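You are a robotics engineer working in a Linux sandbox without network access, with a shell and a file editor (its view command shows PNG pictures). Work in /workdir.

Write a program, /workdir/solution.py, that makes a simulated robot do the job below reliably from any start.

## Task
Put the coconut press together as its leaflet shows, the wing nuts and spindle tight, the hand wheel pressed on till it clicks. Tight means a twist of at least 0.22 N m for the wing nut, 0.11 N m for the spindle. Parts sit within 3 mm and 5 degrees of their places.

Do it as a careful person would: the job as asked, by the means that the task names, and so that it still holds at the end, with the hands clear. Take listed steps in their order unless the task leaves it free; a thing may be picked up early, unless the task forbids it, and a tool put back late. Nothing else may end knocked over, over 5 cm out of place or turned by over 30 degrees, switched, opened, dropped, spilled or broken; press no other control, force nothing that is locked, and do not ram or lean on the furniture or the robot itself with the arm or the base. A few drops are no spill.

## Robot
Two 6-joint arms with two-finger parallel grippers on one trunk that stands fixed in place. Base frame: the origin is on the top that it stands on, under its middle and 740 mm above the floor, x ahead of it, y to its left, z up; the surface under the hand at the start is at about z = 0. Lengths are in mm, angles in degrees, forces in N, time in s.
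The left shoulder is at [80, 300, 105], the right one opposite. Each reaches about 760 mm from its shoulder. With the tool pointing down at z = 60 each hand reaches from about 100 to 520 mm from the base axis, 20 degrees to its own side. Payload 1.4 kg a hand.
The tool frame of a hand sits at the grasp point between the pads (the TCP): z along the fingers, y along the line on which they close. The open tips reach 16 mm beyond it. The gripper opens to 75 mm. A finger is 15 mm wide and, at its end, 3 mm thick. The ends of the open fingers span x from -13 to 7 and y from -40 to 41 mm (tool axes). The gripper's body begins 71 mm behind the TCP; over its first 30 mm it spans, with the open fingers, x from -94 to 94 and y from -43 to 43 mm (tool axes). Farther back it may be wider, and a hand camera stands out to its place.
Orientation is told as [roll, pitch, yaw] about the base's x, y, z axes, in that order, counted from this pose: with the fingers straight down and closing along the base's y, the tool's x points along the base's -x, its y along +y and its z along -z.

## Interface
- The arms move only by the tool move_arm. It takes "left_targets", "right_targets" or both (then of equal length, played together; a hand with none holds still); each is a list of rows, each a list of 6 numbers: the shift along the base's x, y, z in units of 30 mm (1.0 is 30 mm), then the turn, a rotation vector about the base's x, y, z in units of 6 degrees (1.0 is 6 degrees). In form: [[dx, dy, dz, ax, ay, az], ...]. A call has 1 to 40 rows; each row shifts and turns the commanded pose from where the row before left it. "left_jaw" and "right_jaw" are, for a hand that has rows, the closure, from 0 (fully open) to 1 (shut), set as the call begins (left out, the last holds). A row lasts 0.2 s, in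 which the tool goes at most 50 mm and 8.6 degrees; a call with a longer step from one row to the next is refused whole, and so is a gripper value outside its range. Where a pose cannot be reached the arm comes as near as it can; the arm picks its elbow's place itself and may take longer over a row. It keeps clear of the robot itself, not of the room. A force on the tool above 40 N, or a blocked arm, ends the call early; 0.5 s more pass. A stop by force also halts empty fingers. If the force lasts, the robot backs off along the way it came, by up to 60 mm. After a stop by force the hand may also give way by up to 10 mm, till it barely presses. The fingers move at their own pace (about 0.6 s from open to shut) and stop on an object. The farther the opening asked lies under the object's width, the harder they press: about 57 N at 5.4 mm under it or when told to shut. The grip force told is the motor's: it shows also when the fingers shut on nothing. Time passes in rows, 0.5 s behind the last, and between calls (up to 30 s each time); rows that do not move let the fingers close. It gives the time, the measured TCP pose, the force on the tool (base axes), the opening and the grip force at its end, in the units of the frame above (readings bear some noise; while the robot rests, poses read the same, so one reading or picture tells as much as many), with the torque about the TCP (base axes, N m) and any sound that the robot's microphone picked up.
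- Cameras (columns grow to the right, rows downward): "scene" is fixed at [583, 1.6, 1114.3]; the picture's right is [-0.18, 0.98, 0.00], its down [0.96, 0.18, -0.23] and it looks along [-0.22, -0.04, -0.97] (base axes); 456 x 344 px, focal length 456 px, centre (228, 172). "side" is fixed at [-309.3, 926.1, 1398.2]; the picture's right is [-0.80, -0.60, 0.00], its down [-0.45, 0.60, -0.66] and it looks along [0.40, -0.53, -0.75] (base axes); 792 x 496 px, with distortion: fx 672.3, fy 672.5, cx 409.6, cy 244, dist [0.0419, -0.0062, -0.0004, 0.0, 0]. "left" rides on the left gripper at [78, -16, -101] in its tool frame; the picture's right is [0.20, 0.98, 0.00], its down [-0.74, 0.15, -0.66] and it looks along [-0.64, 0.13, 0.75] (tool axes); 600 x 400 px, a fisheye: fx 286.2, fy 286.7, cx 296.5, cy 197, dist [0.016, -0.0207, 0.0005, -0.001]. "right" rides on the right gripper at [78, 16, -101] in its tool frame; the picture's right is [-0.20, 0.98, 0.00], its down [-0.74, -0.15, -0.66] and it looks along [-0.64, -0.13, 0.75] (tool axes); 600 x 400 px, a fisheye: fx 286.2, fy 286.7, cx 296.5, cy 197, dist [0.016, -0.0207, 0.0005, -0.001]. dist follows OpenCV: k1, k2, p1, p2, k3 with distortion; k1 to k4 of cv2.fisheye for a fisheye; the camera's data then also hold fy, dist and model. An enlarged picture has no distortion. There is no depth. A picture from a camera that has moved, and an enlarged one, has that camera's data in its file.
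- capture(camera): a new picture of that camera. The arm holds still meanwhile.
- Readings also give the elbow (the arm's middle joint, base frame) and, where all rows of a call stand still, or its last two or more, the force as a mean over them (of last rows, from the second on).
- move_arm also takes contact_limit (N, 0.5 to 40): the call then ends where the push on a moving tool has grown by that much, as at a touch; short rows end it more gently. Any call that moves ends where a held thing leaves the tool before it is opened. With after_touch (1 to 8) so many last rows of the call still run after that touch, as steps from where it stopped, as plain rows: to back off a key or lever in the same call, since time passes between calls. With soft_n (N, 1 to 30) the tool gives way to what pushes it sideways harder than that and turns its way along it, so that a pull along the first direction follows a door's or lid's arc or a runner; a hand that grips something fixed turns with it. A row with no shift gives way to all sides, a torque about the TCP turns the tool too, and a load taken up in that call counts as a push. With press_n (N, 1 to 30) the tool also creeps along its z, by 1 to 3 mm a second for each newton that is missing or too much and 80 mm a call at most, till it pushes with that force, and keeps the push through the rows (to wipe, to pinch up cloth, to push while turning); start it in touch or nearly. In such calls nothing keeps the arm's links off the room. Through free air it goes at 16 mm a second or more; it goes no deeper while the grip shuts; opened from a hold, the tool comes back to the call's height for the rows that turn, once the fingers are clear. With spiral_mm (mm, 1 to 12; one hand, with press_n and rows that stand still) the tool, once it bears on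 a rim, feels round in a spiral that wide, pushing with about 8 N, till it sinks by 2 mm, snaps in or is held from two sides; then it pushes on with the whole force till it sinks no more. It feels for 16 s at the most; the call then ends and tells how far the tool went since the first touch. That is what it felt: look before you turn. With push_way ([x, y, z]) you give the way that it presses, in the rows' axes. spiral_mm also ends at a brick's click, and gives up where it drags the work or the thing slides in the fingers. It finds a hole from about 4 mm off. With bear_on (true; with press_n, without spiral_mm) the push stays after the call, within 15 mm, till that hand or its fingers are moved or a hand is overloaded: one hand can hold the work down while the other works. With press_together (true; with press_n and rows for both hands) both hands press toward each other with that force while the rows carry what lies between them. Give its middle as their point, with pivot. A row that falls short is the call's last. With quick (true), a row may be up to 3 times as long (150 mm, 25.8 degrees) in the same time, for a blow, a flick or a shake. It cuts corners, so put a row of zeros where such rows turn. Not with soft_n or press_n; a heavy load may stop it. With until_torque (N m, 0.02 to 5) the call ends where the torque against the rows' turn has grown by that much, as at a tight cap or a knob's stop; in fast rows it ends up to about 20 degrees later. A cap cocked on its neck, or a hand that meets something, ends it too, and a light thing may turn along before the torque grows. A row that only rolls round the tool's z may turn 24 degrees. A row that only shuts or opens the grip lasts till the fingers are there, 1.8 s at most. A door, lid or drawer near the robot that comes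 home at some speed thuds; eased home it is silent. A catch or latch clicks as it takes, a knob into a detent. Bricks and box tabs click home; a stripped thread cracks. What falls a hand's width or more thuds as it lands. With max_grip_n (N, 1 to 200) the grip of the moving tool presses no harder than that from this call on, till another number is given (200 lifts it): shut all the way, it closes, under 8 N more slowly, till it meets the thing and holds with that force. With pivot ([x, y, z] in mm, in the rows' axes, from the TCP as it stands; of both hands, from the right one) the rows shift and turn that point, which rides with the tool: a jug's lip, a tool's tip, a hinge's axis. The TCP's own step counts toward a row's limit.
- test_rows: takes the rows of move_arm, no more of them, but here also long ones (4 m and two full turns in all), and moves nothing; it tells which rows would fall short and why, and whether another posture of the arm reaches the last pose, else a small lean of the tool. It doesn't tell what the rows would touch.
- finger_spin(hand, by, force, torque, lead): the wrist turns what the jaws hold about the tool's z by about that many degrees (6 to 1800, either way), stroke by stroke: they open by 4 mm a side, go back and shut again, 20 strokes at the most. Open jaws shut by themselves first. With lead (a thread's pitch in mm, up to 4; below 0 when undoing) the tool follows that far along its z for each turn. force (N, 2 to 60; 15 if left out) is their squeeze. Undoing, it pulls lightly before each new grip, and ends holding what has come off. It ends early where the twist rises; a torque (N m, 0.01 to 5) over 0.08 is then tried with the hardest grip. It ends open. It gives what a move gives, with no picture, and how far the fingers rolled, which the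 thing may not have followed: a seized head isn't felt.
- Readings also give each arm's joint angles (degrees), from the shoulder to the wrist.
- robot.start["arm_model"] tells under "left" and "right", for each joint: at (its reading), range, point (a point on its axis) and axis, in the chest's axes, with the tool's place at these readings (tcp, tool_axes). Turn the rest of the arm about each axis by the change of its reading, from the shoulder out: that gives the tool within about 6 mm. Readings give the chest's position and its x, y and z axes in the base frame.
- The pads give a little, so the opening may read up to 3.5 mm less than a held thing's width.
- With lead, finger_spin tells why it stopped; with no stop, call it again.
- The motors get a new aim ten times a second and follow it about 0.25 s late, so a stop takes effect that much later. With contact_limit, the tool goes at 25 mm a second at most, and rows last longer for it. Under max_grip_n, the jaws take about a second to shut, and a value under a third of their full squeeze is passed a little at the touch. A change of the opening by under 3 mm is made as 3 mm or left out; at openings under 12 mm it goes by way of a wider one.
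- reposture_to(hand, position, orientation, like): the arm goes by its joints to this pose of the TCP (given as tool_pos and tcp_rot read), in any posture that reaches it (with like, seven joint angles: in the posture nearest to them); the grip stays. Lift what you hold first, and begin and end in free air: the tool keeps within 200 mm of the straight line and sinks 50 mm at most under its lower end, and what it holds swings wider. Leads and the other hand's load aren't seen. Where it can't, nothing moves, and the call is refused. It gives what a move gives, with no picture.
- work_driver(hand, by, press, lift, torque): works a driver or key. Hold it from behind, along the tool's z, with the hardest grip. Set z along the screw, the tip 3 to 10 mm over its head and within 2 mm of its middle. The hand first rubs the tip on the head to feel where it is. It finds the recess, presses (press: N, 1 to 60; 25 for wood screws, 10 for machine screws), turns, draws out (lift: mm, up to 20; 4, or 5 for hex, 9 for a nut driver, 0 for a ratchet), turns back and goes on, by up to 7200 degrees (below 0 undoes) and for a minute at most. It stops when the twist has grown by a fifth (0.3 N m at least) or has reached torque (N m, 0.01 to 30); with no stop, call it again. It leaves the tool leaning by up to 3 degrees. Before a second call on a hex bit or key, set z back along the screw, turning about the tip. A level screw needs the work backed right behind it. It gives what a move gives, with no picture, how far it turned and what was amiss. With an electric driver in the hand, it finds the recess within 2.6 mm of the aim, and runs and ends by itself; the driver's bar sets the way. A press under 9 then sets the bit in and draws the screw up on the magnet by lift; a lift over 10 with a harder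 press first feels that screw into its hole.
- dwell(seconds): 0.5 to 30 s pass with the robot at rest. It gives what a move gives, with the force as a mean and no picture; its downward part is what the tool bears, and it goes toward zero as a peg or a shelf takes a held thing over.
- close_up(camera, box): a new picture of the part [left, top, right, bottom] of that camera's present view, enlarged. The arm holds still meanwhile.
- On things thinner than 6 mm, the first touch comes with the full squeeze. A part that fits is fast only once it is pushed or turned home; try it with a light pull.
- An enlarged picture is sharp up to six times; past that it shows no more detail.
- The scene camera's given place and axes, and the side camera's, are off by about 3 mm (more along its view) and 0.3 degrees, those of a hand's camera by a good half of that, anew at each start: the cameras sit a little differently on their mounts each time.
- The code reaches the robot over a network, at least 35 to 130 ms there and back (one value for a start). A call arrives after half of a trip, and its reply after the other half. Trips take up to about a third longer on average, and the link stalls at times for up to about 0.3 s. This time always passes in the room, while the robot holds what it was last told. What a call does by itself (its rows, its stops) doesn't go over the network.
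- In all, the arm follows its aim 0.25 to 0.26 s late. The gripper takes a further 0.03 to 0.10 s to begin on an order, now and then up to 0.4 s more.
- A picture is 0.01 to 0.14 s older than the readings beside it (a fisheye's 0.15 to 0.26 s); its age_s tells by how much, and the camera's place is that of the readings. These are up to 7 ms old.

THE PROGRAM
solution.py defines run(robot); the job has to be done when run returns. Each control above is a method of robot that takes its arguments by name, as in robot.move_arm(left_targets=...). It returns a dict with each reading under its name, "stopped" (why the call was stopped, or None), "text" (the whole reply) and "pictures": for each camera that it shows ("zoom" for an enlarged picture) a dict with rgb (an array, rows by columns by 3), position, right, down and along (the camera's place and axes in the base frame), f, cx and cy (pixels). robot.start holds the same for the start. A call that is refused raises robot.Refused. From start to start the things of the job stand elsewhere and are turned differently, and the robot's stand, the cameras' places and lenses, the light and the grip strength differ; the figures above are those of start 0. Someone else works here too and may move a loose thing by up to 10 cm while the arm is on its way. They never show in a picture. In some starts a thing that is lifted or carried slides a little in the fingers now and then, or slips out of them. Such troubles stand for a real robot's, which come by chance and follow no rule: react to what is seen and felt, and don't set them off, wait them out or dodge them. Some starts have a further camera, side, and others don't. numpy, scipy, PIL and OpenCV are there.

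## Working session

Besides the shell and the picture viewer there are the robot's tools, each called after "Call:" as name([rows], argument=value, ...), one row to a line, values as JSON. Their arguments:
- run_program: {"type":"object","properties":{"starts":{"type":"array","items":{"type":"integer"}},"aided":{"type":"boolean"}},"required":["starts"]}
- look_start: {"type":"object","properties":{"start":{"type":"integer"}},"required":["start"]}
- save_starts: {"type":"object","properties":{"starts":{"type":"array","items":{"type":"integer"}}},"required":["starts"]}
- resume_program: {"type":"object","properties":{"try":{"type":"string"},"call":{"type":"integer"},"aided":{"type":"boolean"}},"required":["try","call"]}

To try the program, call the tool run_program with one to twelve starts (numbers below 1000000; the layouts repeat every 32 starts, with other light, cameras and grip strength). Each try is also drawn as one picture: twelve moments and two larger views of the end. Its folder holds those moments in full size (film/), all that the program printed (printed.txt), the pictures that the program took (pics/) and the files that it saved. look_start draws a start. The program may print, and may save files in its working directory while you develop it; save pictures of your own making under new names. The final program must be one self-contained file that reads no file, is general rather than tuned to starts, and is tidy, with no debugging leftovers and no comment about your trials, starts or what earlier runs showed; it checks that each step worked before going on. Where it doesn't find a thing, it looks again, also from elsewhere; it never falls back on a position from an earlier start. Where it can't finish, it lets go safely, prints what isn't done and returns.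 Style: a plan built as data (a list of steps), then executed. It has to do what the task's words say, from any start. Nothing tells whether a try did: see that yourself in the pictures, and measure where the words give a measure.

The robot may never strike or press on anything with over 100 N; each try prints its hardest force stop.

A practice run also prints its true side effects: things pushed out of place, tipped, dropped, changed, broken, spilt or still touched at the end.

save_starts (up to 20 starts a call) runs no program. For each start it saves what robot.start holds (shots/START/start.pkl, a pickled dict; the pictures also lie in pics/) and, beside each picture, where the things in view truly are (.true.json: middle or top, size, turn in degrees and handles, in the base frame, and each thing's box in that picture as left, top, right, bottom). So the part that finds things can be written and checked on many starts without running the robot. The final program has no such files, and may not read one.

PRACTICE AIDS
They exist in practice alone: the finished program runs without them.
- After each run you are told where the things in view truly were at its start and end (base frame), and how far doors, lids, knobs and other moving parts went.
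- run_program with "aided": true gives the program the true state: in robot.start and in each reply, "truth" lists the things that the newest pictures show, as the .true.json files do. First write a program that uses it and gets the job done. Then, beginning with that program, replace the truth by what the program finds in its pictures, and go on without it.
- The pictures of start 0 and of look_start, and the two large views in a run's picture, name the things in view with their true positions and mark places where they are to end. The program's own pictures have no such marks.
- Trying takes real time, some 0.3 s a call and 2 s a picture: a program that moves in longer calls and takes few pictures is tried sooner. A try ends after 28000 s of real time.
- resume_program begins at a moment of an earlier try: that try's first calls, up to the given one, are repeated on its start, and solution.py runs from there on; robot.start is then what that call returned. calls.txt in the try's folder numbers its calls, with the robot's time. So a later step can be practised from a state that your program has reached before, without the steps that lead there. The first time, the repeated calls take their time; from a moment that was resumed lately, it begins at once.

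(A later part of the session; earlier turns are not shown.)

```bash
cd /workdir && cat src/87_thread.py dev/t_wh.py dev/harness.py dev/t_plan.py dev/mk.sh dev/lib.py
```

```text
# ---------------------------------------------------------------- threads and the push fit

TURNING = {"nut": Grips(200, 8, (44, jaw_frames(across(90), range(20, 71, 5), 6))),
           "spindle": Grips(200, 9, (27.6, jaw_frames(across(90), range(20, 76, 5), about=57)))}

Swing = collections.namedtuple("Swing", "merit arm grip first length")


class Fitter(Worker):
    """Turns parts home in strokes about the vertical, with the hand leaning as far as its reach asks."""

    def swing_for(self, arm, step):
        """The best range of headings, clockwise from the first, through which the hand can go round the part."""
        thing, grips = self.world[step.part], TURNING[step.part.split()[-1]]
        tools = frame(self.seat(step)[:3, 3]) @ turns(5) @ grips.frames[:, None]
        room = Room(self.world, arm, (thing,), alone=True)
        merits = least = room.merits(tools, grips.opening, (0, max(self.height(step), 0)))
        swings = []
        for count in range(1, 23):
            least = np.minimum(least, np.roll(merits, count, 1))
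            worth = (least > 0) * (np.minimum(least, 0.6) + 0.1 * least + count / 15 - grips.costs[:, None] / 2)
            g, k = np.unravel_index(worth.argmax(), worth.shape)
            swings.append(Swing(worth[g, k], arm, grips.frames[g], 5.0 * k, 5.0 * count))
        return max(swings[13:], key=lambda swing: swing.merit)

    def heading(self, swing):
        middle = swing.first - swing.length / 2
        return middle + wrap(yaw_of(swing.arm.pose() @ inv(swing.grip)) - middle)

    def round_part(self, step, swing, heading, lift=0.0):
        """The tool's frame about the part, at a heading."""
        return flat(*self.seat(step)[:2, 3], heading, self.world[step.part].pose()[2, 3] + lift) @ swing.grip

    def arc(self, step, swing, to, sink=0.0):
        """Readings for the way round the part to a heading, going down by sink."""
        start = self.heading(swing)
        shares = np.linspace(0, 1, int(abs(to - start) / 10) + 2)[1:]
        return [swing.arm.readings_for(self.round_part(step, swing, start + share * (to - start), -share * sink))
                for share in shares]

    def hold_heading(self, step, swing):
        """The first heading at which the jaws meet a wing nut squarely: on its hub, or on the tips of its wings."""
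        thing, headings = self.world[step.part], swing.first - np.arange(0, 90, 2.0)
        off = np.abs(wrap(headings - yaw_of(thing.pose()), 180))
        return headings[np.argmax((off < 16) | (off > 81))] if thing.kind.fold else swing.first

    def take_thread(self, arm, step, tool):
        """Set the held part on its thread, turn it under a light push, and pull; true if it stays."""
        axis, rest = frame(self.seat(step)[:3, 3]), step.turns * step.pitch
        hold = inv(axis) @ tool(0)
        turned_by = lambda turn, height: arm.readings_for(axis @ flat(0, 0, -turn, height) @ hold)
        arm.glide(arm.line(tool(rest - 7)), pace=5, free=False)
        arm.follow([turned_by(turn, rest - 7) for turn in range(0, 46, 5)], pace=15, free=False, until_torque=0.5)
        self.measure(arm, step)
        low = self.height(step)
        arm.follow([turned_by(45, height) for height in (rest, rest + 9)], pace=5, free=False, still=2)
        self.measure(arm, step)
        trace("thread", low, self.height(step), arm.force, (inv(self.seat(step)) @ arm.held.pose())[:2, 3])
        if self.height(step) > min(low + 4, rest + 4.5):
            return False
        arm.follow([turned_by(45, rest - 1)], pace=5, free=False)
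        return True

    def screw(self, arm, step, tool):
        thing = arm.held
        for attempt in range(4):
            if self.take_thread(arm, step, tool):
                break
            self.align(arm, step, tool, step.gates[-1])
        else:
            raise Trouble(f"the {thing.name} does not take its thread")
        self.release(arm, self.world[step.support])
        yaw = yaw_of(inv(self.seat(step)) @ thing.pose())
        thing.put(step.offset @ flat(0, 0, yaw, (step.turns - 0.1) * step.pitch), [0.2, 0.2, 0.5, 0.2, 0.2, 5],
                  self.world[step.support], [0, 0, 2, 0, 0, 20])
        self.tighten(step)

    def encircle(self, step, swing):
        """Bring the open jaws round the part to where a stroke begins."""
        arm, thing = swing.arm, self.world[step.part]
        arm.glide(self.arc(step, swing, self.hold_heading(step, swing)), pace=46, still=0)
        if not self.world.look_at(arm.camera, thing, [self.world[step.support]]):
            raise Trouble(f"the {thing.name} is not on its thread")
        arm.settle(self.round_part(step, swing, self.hold_heading(step, swing)), PAD, [2.5, 2.5, 3, 4, 4, 8], 3)

    def twist(self, arm, step):
        """The torque about the part's axis against a clockwise turn, with the joints' friction in it."""
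        return arm.torque[2] + np.cross(arm.pose()[:3, 3] - self.seat(step)[:3, 3], arm.force)[2] / 1000

    def stroke(self, step, swing, gently):
        """Take the part, turn it clockwise and let go; true if the twist rose. Gently: step by step, until tight."""
        arm, thing, enough = swing.arm, self.world[step.part], 0.2 + 1.8 * step.torque
        self.encircle(step, swing)
        start, end = self.heading(swing), swing.first - swing.length
        if gently:
            arm.jaws(0, rows=1, max_grip_n=200)
            for heading in np.arange(start - 3, max(end, start - 60), -3):
                arm.follow([arm.readings_for(self.round_part(step, swing, heading))], pace=15, free=False, still=2)
                trace("twist", heading, self.heading(swing), self.twist(arm, step), arm.gap, arm.force, arm.torque)
                if self.twist(arm, step) > enough:
                    break
            risen = self.twist(arm, step) > enough
        else:
            path = self.arc(step, swing, end, (start - end) / 360 * step.pitch)
            risen = not arm.follow(path, pace=40, wait=2, still=0, free=False, gap=0, max_grip_n=200,
                                   until_torque=step.torque + 0.2) or self.twist(arm, step) > enough - 0.1
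        turn = self.heading(swing) - start
        trace("stroke", thing.name, self.height(step), yaw_of(thing.pose()), start, turn, arm.gap, arm.force, self.twist(arm, step), risen)
        thing.local = nudge(thing.local, np.r_[0, 0, turn / 360 * step.pitch, 0, 0, turn])
        self.world.belief.loosen(thing.name, [0.02, 0.02, 0.08 * step.pitch, 0.02, 0.02, 15 if risen else 5])
        arm.jaws(TURNING[step.part.split()[-1]].opening, rows=1)
        return risen

    def tighten(self, step):
        thing = self.world[step.part]
        swing = max((self.swing_for(arm, step) for arm in self.arms), key=lambda swing: swing.merit)
        arm, opening = swing.arm, TURNING[step.part.split()[-1]].opening
        trace("swing", arm.name, swing.merit, lean_of(DOWN @ swing.grip[:3, :3]), swing.first, swing.length)
        if swing.merit <= 0:
            raise Trouble(f"no hand can turn the {thing.name}")
        self.clear_for(arm)
        tool = self.round_part(step, swing, self.hold_heading(step, swing))
        self.go(arm, shifted(tool, (self.hover(thing, tool) - 15) * Z), gap=opening)
        self.world.orient(arm)
        self.world.look_at(arm.camera, thing, [self.world[step.support]])
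        arm.glide(arm.line(self.round_part(step, swing, self.hold_heading(step, swing))), pace=10)
        risen = tight = False
        for _ in range(int((self.height(step) / step.pitch + 1.5) * 8)):
            gently, risen = risen, self.stroke(step, swing, risen)
            tight = gently and risen
            if tight:
                break
        self.world.look_at(arm.camera, thing, [self.world[step.support]])
        self.rise(arm, thing)
        if not tight or self.height(step) > 2.5:
            raise Trouble(f"the {thing.name} does not get tight")
def press_on(self, arm, step, tool):
    W=self.world; th=arm.held; rb=arm.robot
    checkpoint(self, rb, 'over wheel')
    def rep(tag):
        W.belief.loosen(th.name,[.3,.3,.3,.5,.5,.5]); W.look(arm.camera,[th,W['crossbar'],W['spindle']],apply(th.pose(),th.shape.corners*[1.5,1.5,2]))
        T=inv(self.seat(step))@th.pose(); t=DEV['truth']['wheel'][0][1]
        trace('X',tag,'rel',T[:3,3],'lean',lean_of(T),'F',arm.force,'T',arm.torque,'aim-q',arm.aim-arm.q,'true',t['centre'],t['yaw'],t['tilt'],arm.reply['stopped'],'|',[l for l in arm.reply['text'].split('\n') if not l.startswith(('left','right','chest','time'))])
    for h in (8,3):
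        arm.glide(arm.line(tool(h)),pace=4,free=False,still=2); rep('down %d'%h)
    for f in range(5,46,5):
        q=arm.readings_for(tool(self.height(step)-1)); foot=(inv(arm.pose())@th.pose())[:3,3]
        aim=q+arm.drag.lead(q,0)+arm.drag.give(q,-f*Z,foot)
        ok=arm.send(list(np.linspace(arm.aim,aim,4)[1:])+[aim]*3); rep('push %d'%f)
        if not ok or any('click' in str(v) for k,v in arm.reply.items() if k not in('truth','pictures')): print({k:v for k,v in arm.reply.items() if k not in('truth','pictures') and not k.startswith(('left','right'))}); break
    q=arm.readings_for(tool(self.height(step))); arm.send(list(np.linspace(arm.aim,q+arm.drag.lead(q,0),5)[1:])); rep('ease')
    arm.follow(arm.line(tool(self.height(step)+8)),pace=4,free=False,still=2); rep('pull')
    arm.follow(arm.line(tool(self.height(step)-1)),pace=4,free=False,still=2)
    self.release(arm,W['spindle']); rep('released')
Fitter.press_on=press_on
def run(robot):
    rb = Log(robot)
    try:
        w = restore('/workdir/runs/026_start12/cp_wheel.pkl', rb); W=w.world
        W.arms[1].drag.reset(np.arange(12,18),0,np.repeat([3,.8],3))
        w.fit_part(PLAN[10]); compare(W,['spindle','wheel'])
        for a in w.arms: w.park(a)
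    except Exception: traceback.print_exc()
    finally: rb.save()

# ---- development harness
import pickle, time, traceback, os
np.set_printoptions(precision=2, suppress=True, linewidth=250)
NM = {'press stand':'stand','drip pan':'pan','sieve disc':'sieve','pulp bag':'bag','press cylinder':'cylinder','piston':'piston','enamel beaker':'beaker','spindle block':'block','wing nut':'nut','crossbar':'crossbar','hand wheel':'wheel','spindle':'spindle','press leaflet':'leaflet'}
DEV = dict(n=0, t=0.0, ov=0, truth={}, t0=time.time(), file=None, moves=[], pic=0)
class Log:
    def __init__(s, robot, first=0):
        s.r = robot; s.start = robot.start; s.Refused = robot.Refused; s.spent = {}; DEV['n'] = first; s.note(robot.start)
    def note(s, r):
        DEV['t'] = r.get('time', DEV['t']); DEV['pic'] += len(r.get('pictures') or {})
        tr = r.get('truth') or []
        if isinstance(tr, dict): tr = tr.get('things', [])
        for nm in {t['name'] for t in tr}:
            if nm in NM: DEV['truth'][NM[nm]] = [(DEV['n'], t) for t in tr if t['name'] == nm]
    def __getattr__(s, n):
        def f(**k):
            t = time.time(); r = getattr(s.r, n)(**k); a = s.spent.setdefault(n, [0, 0]); a[0] += 1; a[1] += time.time() - t
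            DEV['n'] += 1; s.note(r)
            if n not in ('capture', 'close_up'):
                DEV['moves'].append((DEV['n'], n, k, {a: b for a, b in r.items() if a != 'pictures'}))
                for key in r:
                    if 'sound' in key or 'hear' in key: trace('SOUND', key, r[key])
            return r
        return f
    def save(s):
        pickle.dump(DEV['moves'], open('moves.pkl', 'wb')); print({k: (v[0], round(v[1])) for k, v in s.spent.items()}, 'real', round(time.time() - DEV['t0']), 'cpu', round(time.process_time()), 'sim', DEV['t'])
def fmt(a):
    if isinstance(a, (float, np.floating)): return '%.2f' % a
    if isinstance(a, (np.ndarray, tuple, list)):
        try: return '[' + ' '.join('%.2f' % v for v in np.ravel(np.array(a, float))) + ']'
        except Exception: pass
    return str(a)
def trace(*a, fit=None):
    if DEV['file'] is None: DEV['file'] = open('trace.txt', 'w')
    tag = ''
    if fit is not None:
        DEV['ov'] += 1; tag = ' ov%04d' % DEV['ov']
        im = np.ascontiguousarray(fit.view.rgb.clip(0, 255).astype(np.uint8)[..., ::-1])
        p = fit.visible(fit.view, fit.pose, 7)[0]
        for u, v in fit.view.project(p): cv2.circle(im, (int(u * 16), int(v * 16)), 14, (0, 0, 255), -1, cv2.LINE_AA, 4)
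        cv2.putText(im, '%d ' % DEV['ov'] + ' '.join(fmt(x) for x in a[:5]), (4, 16), 0, 0.55, (0, 255, 255), 1, cv2.LINE_AA)
        cv2.imwrite('ov%04d.jpg' % DEV['ov'], im, [cv2.IMWRITE_JPEG_QUALITY, 80])
    DEV['file'].write('%d %.0f ' % (DEV['n'], DEV['t']) + ' '.join(fmt(x) for x in a) + tag + '\n'); DEV['file'].flush()
def compare(world, names=None):
    for name, th in world.things.items():
        if names and name not in names: continue
        tr = DEV['truth'].get(name.split()[-1])
        if not th.known: trace('cmp', name, 'UNKNOWN'); continue
        T = th.pose(); c = apply(T, th.shape.centre)
        if not tr: trace('cmp', name, c, 'no truth'); continue
        n, t = min(tr, key=lambda e: np.linalg.norm(np.array(e[1]['centre']) - c))
        trace('cmp', name, c, 'err', c - t['centre'], 'yaw', yaw_of(T), t['yaw'], 'lean', lean_of(T), t['tilt'], 'at', n)
def shared():
    d = {('g', k): v for k, v in globals().items() if isinstance(v, type) and v.__module__ == Shape.__module__}
    d.update({('k', k): v for k, v in KINDS.items()}); d.update({('s', k): v.shape for k, v in KINDS.items()})
    d.update({('m', 0): ARM_FOOT, ('m', 1): MAST}); return d
def checkpoint(obj, rb, tag):
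    ids = {id(v): k for k, v in shared().items()}; ids[id(rb)] = ('r', 0)
    class P(pickle.Pickler):
        def persistent_id(s, o): return ids.get(id(o))
    for arm in obj.arms: arm.reply = {k: v for k, v in arm.reply.items() if k != 'pictures'}
    P(open('cp_%s.pkl' % tag.replace(' ', '_'), 'wb')).dump((DEV['n'], obj)); trace('CHECKPOINT', tag, DEV['n']); print('cp', tag, DEV['n'], end='; ')
def restore(path, rb):
    d = shared(); d['r', 0] = rb
    class U(pickle.Unpickler):
        def persistent_load(s, k): return d[k]
    DEV['n'], obj = U(open(path, 'rb')).load(); return obj
RESUME = None; LAST = 99
def run(robot):
    rb = Log(robot); w = None
    try:
        names = [s.part for s in PLAN]
        if RESUME:
            w = restore('/workdir/runs/%s/cp_%s.pkl' % (RESUME[0], RESUME[1].replace(' ', '_')), rb); first = names.index(RESUME[1])
        else:
            w = Worker(rb); w.begin(); first = 0
            for arm in w.arms:
                w.calibrate(arm); w.park(arm)
        for step in PLAN[first:LAST]:
            checkpoint(w, rb, step.part); w.fit_part(step); compare(w.world, [step.part, 'stand'])
        checkpoint(w, rb, 'end')
    except Exception: traceback.print_exc()
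    finally: rb.save()
#!/bin/bash
# mk.sh test.py [extra line]: build a development solution.py
cd /workdir; (for f in src/*.py; do cat $f; echo; echo; done; cat dev/harness.py; cat $1; echo "$2") > solution.py; python3 -c "import ast;ast.parse(open('/workdir/solution.py').read())"
import sys,pickle,glob,time; sys.path.insert(0,'/workdir/dev')
for f in sorted(glob.glob('/workdir/src/*.py')): exec(compile(open(f).read(),f,'exec'))
import truth
from mont import mont
np.set_printoptions(precision=2,suppress=True,linewidth=220)
NM={'press stand':'stand','drip pan':'pan','sieve disc':'sieve','pulp bag':'bag','press cylinder':'cylinder','piston':'piston','enamel beaker':'beaker','spindle block':'block','wing nut':'nut','crossbar':'crossbar','hand wheel':'wheel','spindle':'spindle','press leaflet':'leaflet'}
def truepose(t):
    if t['name']=='press leaflet': return flat(*t['centre'][:2],t['yaw']+90)
    return flat(*t['centre'][:2],t['yaw'])@frame((0,{'press stand':26.3,'drip pan':16}.get(t['name'],0),0))
def trace(*a,**k): pass
class Fake:
    Refused=Exception
    def __init__(s,start): s.start=start
    def capture(s,camera): return {'pictures':{camera:s.start['pictures'][camera]}}
def start(s): return pickle.load(open(f'/workdir/shots/{s}/start.pkl','rb'))
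import json
from PIL import Image
def pic(run,n,cam=None):
    f=[f for f in glob.glob(f'/workdir/runs/{run}/pics/%03d_*.png'%n) if cam is None or cam in f][0]
    d=json.load(open(f[:-4]+'.json')); d['rgb']=np.array(Image.open(f).convert('RGB')); return d
def over(fit,scale=2,spacing=5,box=None):
    im=fit.view.rgb.clip(0,255).astype(np.uint8); im=cv2.resize(im,None,fx=scale,fy=scale,interpolation=cv2.INTER_CUBIC)
    for u,v in (fit.view.project(fit.visible(fit.view,fit.pose,spacing)[0])+.5)*scale-.5: cv2.circle(im,(int(u*16),int(v*16)),14,(255,0,0),-1,cv2.LINE_AA,4)
    return im if box is None else im[int(box[1]*scale):int(box[3]*scale),int(box[0]*scale):int(box[2]*scale)]
def mock(s,cls=None):
    w=(cls or Worker)(Fake(start(s))); W=w.world; nuts=['first nut','second nut']
    for t in truth.things(s):
        if t['name'] in NM:
            n=NM[t['name']]; n=nuts.pop(0) if n=='nut' else n
            T=truepose(t); W.stand_up(W[n],W[n].kind.rests[0],T[0,3],T[1,3],yaw_of(T),1)
    if not W["leaflet"].known: W.stand_up(W["leaflet"],frame(),644,W["stand"].pose()[1,3]+20,0,1)
    for a,turn in zip(w.arms,(45,0)): a.q=REST+turn*np.eye(6)[0]; a.calibrated=True
    return w
```

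```bash
cd /workdir && cat src/60_world.py src/40_belief.py src/20_parts.py
```

```text
# ---------------------------------------------------------------- the things on the table, and looking at them

CELL = 4.0
AREA = np.stack(np.meshgrid(np.arange(-80, 800, CELL), np.arange(-800, 760, CELL), indexing="ij"), -1)
ARM_FOOT = Shape([(0, 0, [(0, 0, 0), (39, 0, 0), (39, 55, 0), (56, 85, 0), (56, 135, 0), (0, 150, 0)])],
                 [box((-38, 38), (-102, 102), (0, 8))])
MAST = turned((0, 0, 0), (50, 0, 0), (50, 90, 0), (32, 100, 0), (32, 500, 0), (0, 500, 0))


class Survey:
    """A whole picture, read for where on the table each colour lies."""

    def __init__(self, view, eye, shapes, balls):
        self.view, self.eye, self.back = view, eye, inv(eye)
        self.open = np.ones(view.size[::-1], np.uint8)
        self._pixels, self._maps = {}, {}
        centres = apply(self.back, balls[:, :3])
        for centre, radius in zip(centres, balls[:, 3]):
            if np.linalg.norm(centre) > 1.6 * radius:
                across = unit(np.cross(centre, X))
                self.cover(centre + circle(radius + 1, 0, 10)[:, :2] @ [across, unit(np.cross(centre, across))])
        for shape, pose in shapes:
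            self.cover_shape(shape, pose)
        self.colours = view.colours()
        uv, inside = self.pixels(0)
        top = view.sample(self.colours, uv[inside & (view.sample(self.open, uv) > 0)][::5])
        self.top = np.zeros(AREA.shape[:2], np.uint8)
        if len(top) > 100:
            self.colours[..., :3] -= np.median(top[(top[:, 0] < np.percentile(top[:, 0], 12) + 0.1), :3], axis=0)
            bare = ndimage.binary_opening(self.map("table", 0) > 0.6, iterations=3)
            labels, _ = ndimage.label(bare)
            cells = np.argwhere(bare & (np.bincount(labels.ravel())[labels] > 400))
            if len(cells):
                cv2.fillConvexPoly(self.top, cv2.convexHull(cells[:, ::-1].astype(np.int32)), 1)

    def cover(self, points):
        points = points[unit(points)[:, 2] > 0.2]
        if len(points) > 2:
            outline = self.view.project(points).clip(-4000, 4000).round().astype(np.int32)
            cv2.fillConvexPoly(self.open, cv2.convexHull(outline), 0)
            self._maps.clear()

    def cover_shape(self, shape, pose):
        for piece in shape.pieces:
            self.cover(apply(self.back @ pose, piece))

    def pixels(self, z):
        if z not in self._pixels:
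            points = apply(self.back, np.dstack([AREA, np.full(AREA.shape[:2], z)])).astype(np.float32)
            self._pixels[z] = self.view.project(points).astype(np.float32), self.view.shows(points, 1)
        return self._pixels[z]

    def map(self, colour, z):
        """For each cell at height z, how much it shows the colour (None: whether it is in sight)."""
        if (colour, z) not in self._maps:
            share = self.open.astype(np.float32)
            if colour:
                middle, spread = COLOURS[colour]
                share *= np.exp(-(((self.colours - middle) / spread) ** 4).sum(2))
            uv, inside = self.pixels(z)
            self._maps[colour, z] = cv2.remap(share, uv, None, cv2.INTER_LINEAR) * inside
        return self._maps[colour, z]

    def mean(self, colour, points):
        """For each cell as the origin, the mean of the colour's map at the points."""
        total, (rows, columns) = np.zeros(AREA.shape[:2], np.float32), AREA.shape[:2]
        for i, j, k in np.round(points / [CELL, CELL, 8]).astype(int):
            total[max(-i, 0):rows - max(i, 0), max(-j, 0):columns - max(j, 0)] += \
                self.map(colour, 8.0 * k)[max(i, 0):rows - max(-i, 0), max(j, 0):columns - max(-j, 0)]
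        return total / len(points)

    def likely(self, kind, rest, count):
        """The places where the colours suit a part best: (score, x, y, yaw)."""
        period, best, yaws = kind.period(rest), 0, 0
        for yaw in np.arange(0, period, np.clip(900 / kind.shape.radius, 5, 22.5)) if period > 60 else [0]:
            T, score = flat(0, 0, yaw), self.top
            for colour, points in kind.marks(rest):
                points = apply(T, points)
                if colour == "table":
                    score = score * ((self.mean(colour, points) + 0.12) / (self.mean(None, points) + 0.2)) ** 2
                else:
                    score = score * self.mean(colour, points) / (0.6 * self.mean(None, points) + 0.4)
            best, yaws = np.maximum(best, score), np.where(score > best, yaw, yaws)
        best, found = cv2.GaussianBlur(best, (0, 0), 0.8), []
        for _ in range(count):
            at = np.unravel_index(best.argmax(), best.shape)
            found.append((best[at], *AREA[at], yaws[at]))
            best[np.linalg.norm(AREA - AREA[at], axis=2) < max(0.6 * kind.shape.radius, 25)] = 0
        return found


class World:
    FLOOR = np.diag(np.square([0.12, 0.12, 0.2, 0.06, 0.06, 0.06]))

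    def __init__(self, robot):
        self.robot, self.belief = robot, Belief()
        self.arms = [Arm(robot, name, self.belief) for name in ("left", "right")]
        self.arms[0].other, self.arms[1].other = self.arms[::-1]
        self.fixed = [Thing(self.belief, name).put(View(picture).pose, [3.5, 3.5, 5, 0.35, 0.35, 0.35])
                      for name, picture in robot.start["pictures"].items() if name in ("scene", "side")]
        self.lenses = {name: View(picture) for name, picture in robot.start["pictures"].items()}
        self.things = {name: Thing(self.belief, name, KINDS[name.split()[-1]]) for name in
                       ("stand", "leaflet", "pan", "crossbar", "piston", "sieve", "bag", "cylinder", "block",
                        "beaker", "wheel", "first nut", "second nut", "spindle")}
        self.fixtures = [(ARM_FOOT, flat(*arm.base[:2])) for arm in self.arms] + [(MAST, flat(0, 0))]
        self.top, self.clutter = np.zeros(AREA.shape[:2], np.uint8), []
        self.met = {name: set() for name in self.lenses}

    def __getitem__(self, name):
        return self.things[name]

    def shapes(self, but=()):
        return self.fixtures + [(thing.shape, thing.pose()) for thing in self.things.values()
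                                if thing.known and thing not in but]

    def screen(self, camera, but):
        back = inv(camera.pose())
        balls = placed(back, np.vstack([arm.bulk() for arm in self.arms]))
        balls = balls[np.linalg.norm(balls[:, :3], axis=1) > 1.5 * balls[:, 3]]
        balls[:, 3] = 1.2 * balls[:, 3] + 1
        return Screen([(shape, back @ pose) for shape, pose in self.shapes(but)], balls)

    def picture(self, camera, points=None):
        """A new picture: the whole view, or a close-up of the points. None if they are out of view."""
        if points is None:
            return View(self.robot.capture(camera=camera.name)["pictures"][camera.name])
        lens, points = self.lenses[camera.name], apply(inv(camera.pose()), points)
        points = points[lens.shows(points, 0)]
        if len(points) < 2:
            return None
        uv = lens.project(points)
        shape = np.ones(2) if lens.fisheye else lens.size / lens.size.min()
        least = max(120 * lens.f[0] / np.linalg.norm(points.mean(0)), lens.size.min() / 6)
        half = np.minimum(max(least, *(1.15 * np.ptp(uv, axis=0) / shape)) * shape, lens.size) / 2
        if lens.fisheye and half[0] > 150:
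            return self.picture(camera)
        middle = ((uv.min(0) + uv.max(0)) / 2).clip(half, lens.size - half)
        corners = np.r_[middle - half, middle + half].round().astype(int).tolist()
        return View(self.robot.close_up(camera=camera.name, box=corners)["pictures"]["zoom"])

    def fit(self, view, camera, thing, company=(), stirred=False):
        pose, spread = thing.seen_from(camera, stirred)
        members = [(other.shape, inv(thing.pose()) @ other.pose()) for other in (thing, *company)]
        fit = Fit(view, members, pose, self.screen(camera, (thing, *company)))
        fit.search(spread)
        fit.refine(spread)
        return fit

    def learn(self, camera, thing, fit, loose=1.0):
        self.belief.learn(lambda: inv(camera.pose()) @ thing.pose(), thing.keys + camera.keys,
                          fit.pose, fit.H, fit.pull, self.FLOOR * loose ** 2)

    def survey(self, camera, view=None):
        return Survey(view or self.picture(camera), camera.pose(), self.shapes(),
                      np.vstack([arm.bulk() for arm in self.arms]))

    def stand_up(self, thing, rest, x, y, yaw, sigma):
        """Take a thing to lie on the table there."""
        turns_ = np.array([1, 1, 0, 0, 0, min(1.5, 50 / thing.shape.radius) * (thing.kind.period(rest) > 0)])
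        thing.rest = rest
        thing.put(flat(x, y, yaw) @ rest, sigma * turns_ + [0, 0, 0.2, 0.05, 0.05, 0], play=4 * turns_)

    def examine(self, camera, thing, rest, x, y, yaw):
        """Look closely at a place where the thing may be; gives the best fit and its place, or None."""
        back, period, large = inv(camera.pose()), thing.kind.period(rest), thing.shape.radius > 100
        view = self.picture(camera, np.vstack([apply(flat(x, y, yaw + turn) @ rest, 1.1 * thing.shape.corners)
                                               for turn in ((0, 180) if large else (0, 90, 180, 270))]))
        if view is None:
            return None
        angles = np.add.outer(np.arange(0, period, 90), np.arange(-12, 13, 3)) if large else np.arange(0, period or 1, 7.5)
        poses = [back @ flat(x, y, yaw + angle) @ rest for angle in angles.ravel()]
        steps = np.linspace(-1, 1, 15 if period else 25) * np.clip(0.45 * thing.shape.radius, 12, 32)
        rough, found = Fit(view, [(thing.shape, frame())], poses[0], self.screen(camera, (thing,))), []
        for pose in rough.rank(poses, box(steps, steps, (0,)) @ back[:3, :3].T):
            T = camera.pose() @ pose @ inv(rest)
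            if len(found) < 3 and all(abs(wrap(yaw_of(T) - place[3], period)) > 20 for _, place in found):
                place = (rest, T[0, 3], T[1, 3], yaw_of(T))
                self.stand_up(thing, *place, 2.5)
                found.append((self.fit(view, camera, thing), place))
        thing.local = None
        return max(found, key=lambda entry: entry[0].match * entry[0].count / (entry[0].count + 40), default=None)

    def find(self, camera, things):
        """Search the camera's whole view for things whose place is not known."""
        survey = self.survey(camera)
        for thing in things:
            places = sorted(((score, k, *place) for k, rest in enumerate(thing.kind.rests)
                             for score, *place in survey.likely(thing.kind, rest, 3)), reverse=True)
            best = None
            for score, k, *place in places:
                if score < max(0.2, 0.6 * places[0][0]):
                    break
                found = self.examine(camera, thing, thing.kind.rests[k], *place)
                if found:
                    trace("examine", camera.name, thing.name, score, found[0].match, found[0].count, found[1][1:], fit=found[0])
                    merit = score * found[0].match ** 2
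                    if found[0].match > 0.5 and (best is None or merit > best[0]):
                        best = (merit, *found)
            if best:
                self.stand_up(thing, *best[2], 25)
                self.learn(camera, thing, best[1])
                self.met[camera.name].add(thing)
                survey.cover_shape(thing.shape, thing.pose())
        self.top |= survey.top
        return survey

    def note_clutter(self, survey):
        """Take large wooden or painted things that are not of the job as blocks in the way."""
        warm = sum(survey.map(colour, 24.0) for colour in ("wood", "brass", "red")) > 0.4
        labels, count = ndimage.label(ndimage.binary_opening(ndimage.binary_closing(warm, iterations=2), iterations=2))
        for k in range(1, count + 1):
            cells = AREA[labels == k]
            if len(cells) > 700 and self.top[labels == k].mean() > 0.2:
                foot = cells[ConvexHull(cells).vertices]
                self.clutter.append((Shape([], [[(x, y, z) for x, y in foot for z in (0, 80)]]), frame()))

    def recognise(self, view, camera, thing, loose=1.0):
        """Measure a thing in a picture: true if it is there, false if it is not, None if it cannot be told."""
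        fit, (pose, spread) = self.fit(view, camera, thing), thing.seen_from(camera)
        if fit.count < 25:
            return None
        stirred = thing.play.any() and (fit.match < 0.85 or fit.surprise(pose, spread + self.FLOOR) > 25)
        if stirred:
            other = self.fit(view, camera, thing, stirred=True)
            fit = other if other.count >= 25 and other.match > fit.match - 0.02 else fit
        surprise = fit.surprise(pose, spread + self.FLOOR * loose ** 2)
        trace("look", camera.name, thing.name, fit.match, fit.count, between(pose, fit.pose), surprise, fit=fit)
        if fit.match < 0.5:
            return False
        if stirred and surprise > 25:
            self.belief.loosen(thing.name, thing.play)
        self.learn(camera, thing, fit, loose)
        return True

    def look(self, camera, things, points):
        """Measure things in one close-up of the points; gives for each what recognise gives."""
        view = self.picture(camera, points)
        return [view and self.recognise(view, camera, thing) for thing in things]

    def look_at(self, camera, thing, others=()):
        """Measure a thing close up, after the others in the same picture."""
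        return self.look(camera, [*others, thing], apply(thing.pose(), thing.shape.corners))[-1]

    def in_view(self, camera, count):
        """The things that fill most of a camera's view, apart from those in a hand."""
        lens, back, sizes = self.lenses[camera.name], inv(camera.pose()), []
        for thing in self.things.values():
            if thing.known and thing.name != "leaflet" and not isinstance(thing.parent, Arm):
                points = apply(back @ thing.pose(), thing.shape.corners)
                shown = lens.shows(points, 20).mean()
                sizes.append((shown * thing.shape.radius / np.linalg.norm(points.mean(0)), thing.name))
        return [self[name] for size, name in sorted(sizes, reverse=True)[:count] if size > 0.06]

    def orient(self, arm):
        """Learn where the hand truly is from all that its camera sees; true if that worked."""
        view, things = self.picture(arm.camera), self.in_view(arm.camera, 7)
        if things and not arm.calibrated:
            fit = self.fit(view, arm.camera, things[0], things[1:])
            trace("orient", arm.name, fit.match, fit.count, between(things[0].seen_from(arm.camera)[0], fit.pose), fit=fit)
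            if fit.match < 0.45 or fit.count < 100:
                return False
            self.learn(arm.camera, things[0], fit, 10)
        for thing in things[:4 if arm.calibrated else 7]:
            fit = self.fit(view, arm.camera, thing)
            trace("around", arm.name, thing.name, fit.match, fit.count, between(thing.seen_from(arm.camera)[0], fit.pose), fit=fit)
            if fit.match > 0.55 and fit.count > 30:
                self.learn(arm.camera, thing, fit, 2)
        return bool(things)

    def check_mount(self, arm):
        """Learn how the camera sits on the hand from the edges of the open fingers."""
        fingers = Thing(self.belief, arm.name + " fingers", Kind(make_fingers(), {})).put(frame(), [0.01] * 6, arm)
        pose, spread = fingers.seen_from(arm.camera)
        fit = Fit(self.picture(arm.camera), [(fingers.shape, frame())], pose, Screen([], np.zeros((0, 4))))
        fit.search(spread)
        fit.refine(spread)
        trace("mount", arm.name, fit.match, fit.count, between(pose, fit.pose), fit=fit)
        if fit.match > 0.5:
            self.learn(arm.camera, fingers, fit, 3)
# ---------------------------------------------------------------- what is known, and how well

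class Belief:
    """A Kalman filter over named blocks of small corrections."""

    def __init__(self):
        self.x, self.P, self.at = np.zeros(0), np.zeros((0, 0)), {}

    def __getitem__(self, key):
        return self.x[self.at[key]]

    def restart(self, key, sigma, J=None):
        """Set a block to zero, uncertain by sigma (or by a covariance) on top of what J takes from the others."""
        sigma = np.asarray(sigma, float)
        if key not in self.at:
            self.at[key] = slice(len(self.x), len(self.x) + len(sigma))
            self.x, self.P = np.pad(self.x, (0, len(sigma))), np.pad(self.P, (0, len(sigma)))
        at = self.at[key]
        J = np.zeros((len(sigma), len(self.x))) if J is None else np.pad(J, ((0, 0), (0, len(self.x) - J.shape[1])))
        cross = J @ self.P
        own = cross @ J.T + (np.diag(sigma ** 2) if sigma.ndim == 1 else sigma)
        self.x[at], self.P[at], self.P[:, at] = 0, cross, cross.T
        self.P[at, at] = own

    def loosen(self, key, sigma, keep=1.0):
        at = self.at[key]
        self.x[at] *= keep
        self.P[at] *= keep
        self.P[:, at] *= keep
        self.P[at, at] += np.diag(np.square(sigma))

    def slope(self, pose, keys):
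        """The value of the function pose, and how it changes with the blocks named."""
        T, J = pose(), np.zeros((6, len(self.x)))
        for key in set(keys):
            for i in range(len(self.x))[self.at[key]]:
                self.x[i] += 1e-3
                J[:, i] = between(T, pose()) / 1e-3
                self.x[i] -= 1e-3
        return T, J

    def learn(self, pose, keys, found, H, pull, floor):
        """Take in a fit: pose() was found at found, with information H and the remaining pull."""
        soften = np.linalg.inv(np.eye(6) + H @ floor)
        H, pull, before = soften @ H, soften @ pull, self.x.copy()
        for _ in range(3):
            T, J = self.slope(pose, keys)
            gain = self.P @ J.T @ np.linalg.inv(np.eye(6) + H @ J @ self.P @ J.T)
            self.x = before + gain @ (H @ (between(T, found) + J @ (self.x - before)) + pull)
        self.P = self.P - gain @ H @ J @ self.P
        self.P = (self.P + self.P.T) / 2


class Thing:
    """Something with a pose: in the room, or on a parent that carries it along."""

    def __init__(self, belief, name, kind=None):
        self.belief, self.name, self.kind = belief, name, kind
        self.shape = kind.shape if kind else None
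        self.local = self.parent = self.rest = None
        self.play = np.zeros(6)                     # how far it may shift unnoticed

    @property
    def known(self):
        return self.local is not None

    @property
    def keys(self):
        return [self.name] + (self.parent.keys if self.parent else [])

    def pose(self):
        T = nudge(self.local, self.belief[self.name])
        return self.parent.pose() @ T if self.parent else T

    def put(self, local, sigma, parent=None, play=(0,) * 6):
        self.local, self.parent, self.play = local, parent, np.array(play, float)
        self.belief.restart(self.name, sigma)
        return self

    def hang_on(self, parent, sigma, play):
        """Change the parent; the pose stays, and gets less sure by sigma."""
        above = parent.pose if parent else frame
        local, J = self.belief.slope(lambda: inv(above()) @ self.pose(), self.keys + (parent.keys if parent else []))
        self.local, self.parent, self.play = local, parent, np.array(play, float)
        self.belief.restart(self.name, sigma, J)

    def seen_from(self, other, stirred=False):
        """The pose in the other's frame and its covariance; if stirred, as if it had shifted by its play."""
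        T, J = self.belief.slope(lambda: inv(other.pose()) @ self.pose(), self.keys + other.keys)
        own = J[:, self.belief.at[self.name]] * self.play * stirred
        return T, J @ self.belief.P @ J.T + own @ own.T
# ---------------------------------------------------------------- the parts' shapes

def loop(points):
    return list(points) + [points[0]]


def rectangle(x, y, z):
    return loop([(x[0], y[0], z), (x[1], y[0], z), (x[1], y[1], z), (x[0], y[1], z)])


def turned(*profile):
    return Shape([(0, 0, profile)])


def rounded_top(x, y, z, radius):
    """The upper and the upright edges of a block with rounded edges, as bends."""
    size, bends = np.array([x, y, z], float) + [radius, -radius], []
    for axis, angle in itertools.product(range(3), range(15, 360, 30)):
        before, out, after = (np.roll(rot(X * (angle + turn)) @ Y, axis) for turn in (-15, 0, 15))
        ends = [np.where(out > 0.1, size[:, 1], np.where(out < -0.1, size[:, 0], size[:, k])) for k in (0, 1)]
        if out[2] > -0.1:
            bends.append((ends + radius * out, before, after))
    return bends


def bead(r, z, radius, first, last):
    return [(r + radius * np.cos(a), z + radius * np.sin(a), 0) for a in np.radians(np.arange(first, last + 1, 30))]


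PLATE, DECK, SHOULDER, STUD_TOP, POST_X, RING_Y = 8.0, 52.0, 156.0, 182.0, 89.9, -102.8
CORNERS = list(itertools.product((-1, 1), repeat=2))


def make_stand():
    """Origin on the table midway between the posts; the beaker's ring lies along -y."""
    posts = [(s * POST_X, 0, [(9, DECK, 1), (9, SHOULDER, 1), (4.85, SHOULDER, 0), (4.85, STUD_TOP - 2.6, 0),
                              (4, STUD_TOP - 0.1, 1), (0, STUD_TOP - 0.1, 0)]) for s in (-1, 1)]
    pegs = [(50.25 * a, 50.25 * b, [(3.85, DECK, 1), (3.85, 58.4, 0), (1.2, 64, 1), (0, 64, 0)]) for a, b in CORNERS]
    ring = [(0, RING_Y, [(27.95, PLATE, 1), (27.95, 14, 1), (25.4, 14, 1), (23.45, 11.9, 1), (23.45, PLATE, 1)])]
    wood = np.array([(-111.7, 111.7), (-71.6, 79.75), (4, DECK)])
    plate = np.array([(-114.1, 114.1), (-134.1, 81.5), (-0.5, PLATE)])
    return Shape(posts + pegs + ring, [box(*wood + [0.9, -0.9]), box(*plate + [0.5, -0.5])],
                 [rectangle((-111.4, 111.4), (-71.3, 79.5), PLATE + 0.4)],
                 rounded_top(*wood, 3.2) + rounded_top(*plate, 1.5))


def make_pan():
    """The spout points along -y."""
    dish = [(0, 0, 0), (65.6, 0, 1), (65.9, 20, 1), (63, 20, 1), (63, 4, 1), (4, 4, 1), (4, 9, 0), (1.5, 12, 1),
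            (0, 12, 0)]
    studs = [(x, y, [(3, 4, 1), (3, 9, 0), (1.1, 12.6, 0)]) for x, y, _ in circle(52.1, 0, 6)]
    lines = [[(10.5 * s, -66, z), (10.5 * s, -98, z)] for s in (-1, 1) for z in (0, 13.7)]
    lines.append([(-10.5, -98, 13.7), (-10.5, -98, 0), (10.5, -98, 0), (10.5, -98, 13.7)])
    spout = [box(x, (-98, -65), (0, z)) for x, z in (((-10.5, 10.5), 2.5), ((-10.5, -9), 13.7), ((9, 10.5), 13.7))]
    return Shape([(0, 0, dish)] + studs, spout, lines)


def make_crossbar():
    size = ((-105.7, 105.7), (-15.85, 15.85))
    boss = (0, 0, [(14.25, 12, 1), (14.25, 22, 1), (8.7, 22, 1), (7.5, 20.4, 0), (7.5, 12, 0)])
    holes = [(s * POST_X, 0, [(5.6, 11.9, 1), (5.6, 11.5, 0)]) for s in (-1, 1)]
    lines = [rectangle(*size, z) for z in (0.4, 11.9)]
    lines += [[(105.7 * a, 15.85 * b, 0), (105.7 * a, 15.85 * b, 11.9)] for a, b in CORNERS]
    return Shape([boss] + holes, [box(*size, (0, 11.9))], lines)


def make_nut():
    """The wings lie along x."""
    wing = ((10.35, 4), (19.7, 8.4), (22.1, 20.9), (20.3, 23.6), (14.3, 23.7), (9.85, 16))
    faces = [[(s * x, y, z) for x, z in wing] for s in (-1, 1) for y in (-1.9, 1.9)]
    hub = [(5.25, 0, 0), (10.35, 0, 1), (10.35, 16, 1), (5.25, 16, 1), (5.25, 0, 0)]
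    return Shape([(0, 0, hub)], [faces[0] + faces[1], faces[2] + faces[3]], faces)


def make_wheel():
    """Six lobes, one of them along x."""
    a = np.arange(73) * np.pi / 36
    rim = lambda r, z: np.c_[(r + 1.55 * np.cos(6 * a))[:, None] * np.c_[np.cos(a), np.sin(a)], np.full(73, z)]
    under, low, high, top = rim(24.4, 12.8), rim(25.75, 14.3), rim(25.75, 24.2), rim(24.5, 25.5)
    out = unit(np.cross(low[np.r_[1:73, 1]] - low[np.r_[71, 0:72]], Z))
    bends = [(under, -Z, out - Z), (low, out - Z, out), (high, out, out + Z), (top, out + Z, Z)]
    bends += [([low[k], high[k]], out[k] + out[k - 1], out[k] + out[k + 1]) for k in range(1, 72)]
    core = np.vstack([circle(26.2, z, 6) for z in (13.4, 25)])
    return Shape([(0, 0, [(0, 0, 0), (10.8, 0, 0), (11.5, 0.7, 0), (11.5, 12.8, 0)])], [core], bends=bends)


def make_leaflet():
    """A board that leans back along x."""
    face = [(-96, -210, 3), (-96, 210, 3), (56, 210, 263), (56, -210, 263)]
    return Shape([], [face + [(x, y, z) for x, z in ((96, 0), (62, 260)) for y in (-210, 210)]], [loop(face)])


class Kind:
    """What a part looks like and how it may lie.

    colours: points in the part with the colour that they show;
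    fold: how often it repeats in a turn about its z (0 for a round part);
    rests: the turns from upright in which it can lie on the table.
    """

    def __init__(self, shape, colours, fold=0, rests=((0, 0, 0),)):
        self.shape, self.fold = shape, fold
        self.colours = [(name, np.array(points, float)) for name, points in colours.items()]
        self.rests = [self._resting(rot(turn)) for turn in rests]

    def _resting(self, R):
        middle = R @ [0, 0, self.shape.centre[2]]
        return frame((-middle[0], -middle[1], -(self.shape.corners @ R[2]).min()), R)

    def marks(self, rest):
        """The coloured points of the part lying at rest, and points of the table around it."""
        marks = [(name, apply(rest, points)) for name, points in self.colours]
        if all(name != "table" for name, _ in marks):
            z = marks[0][1][:, 2].mean()
            foot, ways = apply(rest, self.shape.corners)[:, :2], circle(1, 0, 16)[:, :2]
            foot = foot[(ways @ foot.T).argmax(1)] + (6 + z / 2) * ways
            foot = np.vstack([foot, foot[:1]])
            run = np.r_[0, np.cumsum(np.linalg.norm(np.diff(foot, axis=0), axis=1))]
            at = np.arange(16) / 16 * run[-1]
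            marks.append(("table", np.c_[np.interp(at, run, foot[:, 0]), np.interp(at, run, foot[:, 1]), [z] * 16]))
        return marks

    def period(self, rest):
        """The turn on the table after which it looks the same (0: any)."""
        return 360 if rest[2, 2] ** 2 < 0.99 else 360 / self.fold if self.fold else 0


def rings(*sizes):
    return np.vstack([circle(r, z, 8) for r, z in sizes])


KINDS = {
    "stand": Kind(make_stand(), {"wood": box((-95, -45, 0, 45, 95), (-62, 0, 62), (DECK,)),
                                 "pale": box((-95, -50, 50, 95), (-127, -110), (PLATE,))}, 1),
    "leaflet": Kind(make_leaflet(), {"print": [(-96 + 152 * t, y, 3 + 260 * t) for t in (0.1, 0.35, 0.6, 0.85)
                                               for y in (-180, -110, -35, 35, 110, 180)],
                                     "table": [(-108, y, 0) for y in range(-200, 201, 50)]
                                     + [(-85, y, 0) for y in (-235, -225, 225, 235)]}, 1),
    "pan": Kind(make_pan(), {"pale": np.vstack([rings((58, 10), (25, 4)), box((-3, 3), (-75, -90), (6,))])}, 1),
    "crossbar": Kind(make_crossbar(), {"red": box((-100, -70, -45, -25, 25, 45, 70, 100), (-9, 9), (10,))}, 2),
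    "piston": Kind(turned((0, 0, 0), (42.4, 0, 0), (43.4, 3, 1), (43.4, 26, 1), (11.9, 26, 1), (11.9, 44.5, 1),
                          (10.5, 46, 1), (0, 46, 0)), {"blue": rings((37, 16), (18, 24))}),
    "sieve": Kind(turned((0, 0, 0), (43, 0, 1), (43, 3.4, 0), (41.4, 5, 0), (8, 5, 1), (8, 18, 1), (5, 21, 1),
                         (0, 21, 0)), {"brass": rings((37, 4), (18, 4))}),
    "bag": Kind(turned((0, 0, 0), (35.5, 0, 0), (39.5, 3, 0), (40.6, 9, 0), (41.25, 22, 0), (40.7, 36, 0),
                       (39.5, 42, 0), (33, 46.4, 0), (20, 48.8, 0), (10.6, 51.9, 1), (10.6, 54, 0), (12.9, 65.7, 1),
                       (0, 65.7, 0)), {"cream": rings((33, 32), (16, 48))}),
    "cylinder": Kind(turned((45, 0, 0), *bead(46.4, 1.6, 1.5, -75, 45), (47, 3.2, 0), (47, 84.8, 0),
                            *bead(46.4, 86.4, 1.5, -45, 195), (45, 84.8, 0), (45, 0, 0)),
                     {"steel": rings((40, 20), (40, 72), (20, 48))}),
    "block": Kind(turned((0, 0, 0), (31.8, 0, 1), (31.8, 28, 1), (7.85, 28, 1), (7.4, 27, 0), (7.4, 2, 0)),
                  {"wood": rings((26, 16), (17, 24))}),
    "beaker": Kind(turned((0, 0, 0), (20.8, 0, 0), (22.5, 1.8, 0), (25.55, 36.9, 0), (26.3, 36.9, 1), (26.3, 38.9, 1),
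                          (24.2, 38.9, 1), (21.3, 2.3, 1), (0, 2.3, 0)), {"grey": rings((17, 24), (8, 16))}),
    "wheel": Kind(make_wheel(), {"black": rings((19, 20), (8, 20))}, 6),
    "nut": Kind(make_nut(), {"brass": np.vstack([circle(7.5, 12, 6), box((-17, -12, 12, 17), (0,), (16,))])}, 2),
    "spindle": Kind(turned((0, 0, 0), (4.5, 0, 1), (6.7, 4, 0), (6.7, 50, 0), (13.8, 50, 1), (13.8, 63.7, 1),
                           (4.95, 63.7, 0), (4.95, 73, 0), (3.6, 74.7, 1), (0, 74.7, 0)),
                    {"metal": np.vstack([box((0,), (0,), range(6, 72, 8)), box((0,), (-8, 8), (54, 60))])},
                    rests=((0, 81.7, 0),)),
}

# The middle and the spread of: red over blue, green over both and brightness (as logarithms,
# against the table top), and the amount of fine detail.
COLOURS = {
    "table": ((0, 0, -0.1, 0), (0.11, 0.055, 0.55, 1)),
    "wood": ((0.8, -0.07, -0.45, 0), (0.4, 0.11, 0.6, 1)),
    "brass": ((1.0, 0.15, -0.35, 0), (0.55, 0.14, 0.8, 1)),
    "red": ((1.15, -0.45, -0.7, 0), (0.6, 0.25, 0.65, 1)),
    "blue": ((-0.55, -0.05, -0.3, 0), (0.33, 0.1, 0.6, 1)),
    "pale": ((0.29, -0.045, 0.25, 0), (0.15, 0.06, 0.65, 1)),
    "cream": ((0.41, -0.02, 0.2, 0), (0.12, 0.05, 0.6, 1)),
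    "grey": ((0.32, -0.04, -0.25, 0), (0.15, 0.06, 0.6, 1)),
    "black": ((0.26, -0.04, -1.15, 0), (0.18, 0.08, 0.5, 1)),
    "steel": ((0.08, -0.02, -0.75, 0.07), (0.18, 0.07, 0.55, 0.06)),
    "metal": ((0.23, -0.04, -0.25, 0.07), (0.15, 0.06, 0.95, 0.055)),
    "print": ((0.38, -0.04, 0, 0.07), (0.28, 0.12, 0.9, 0.052)),
}
```

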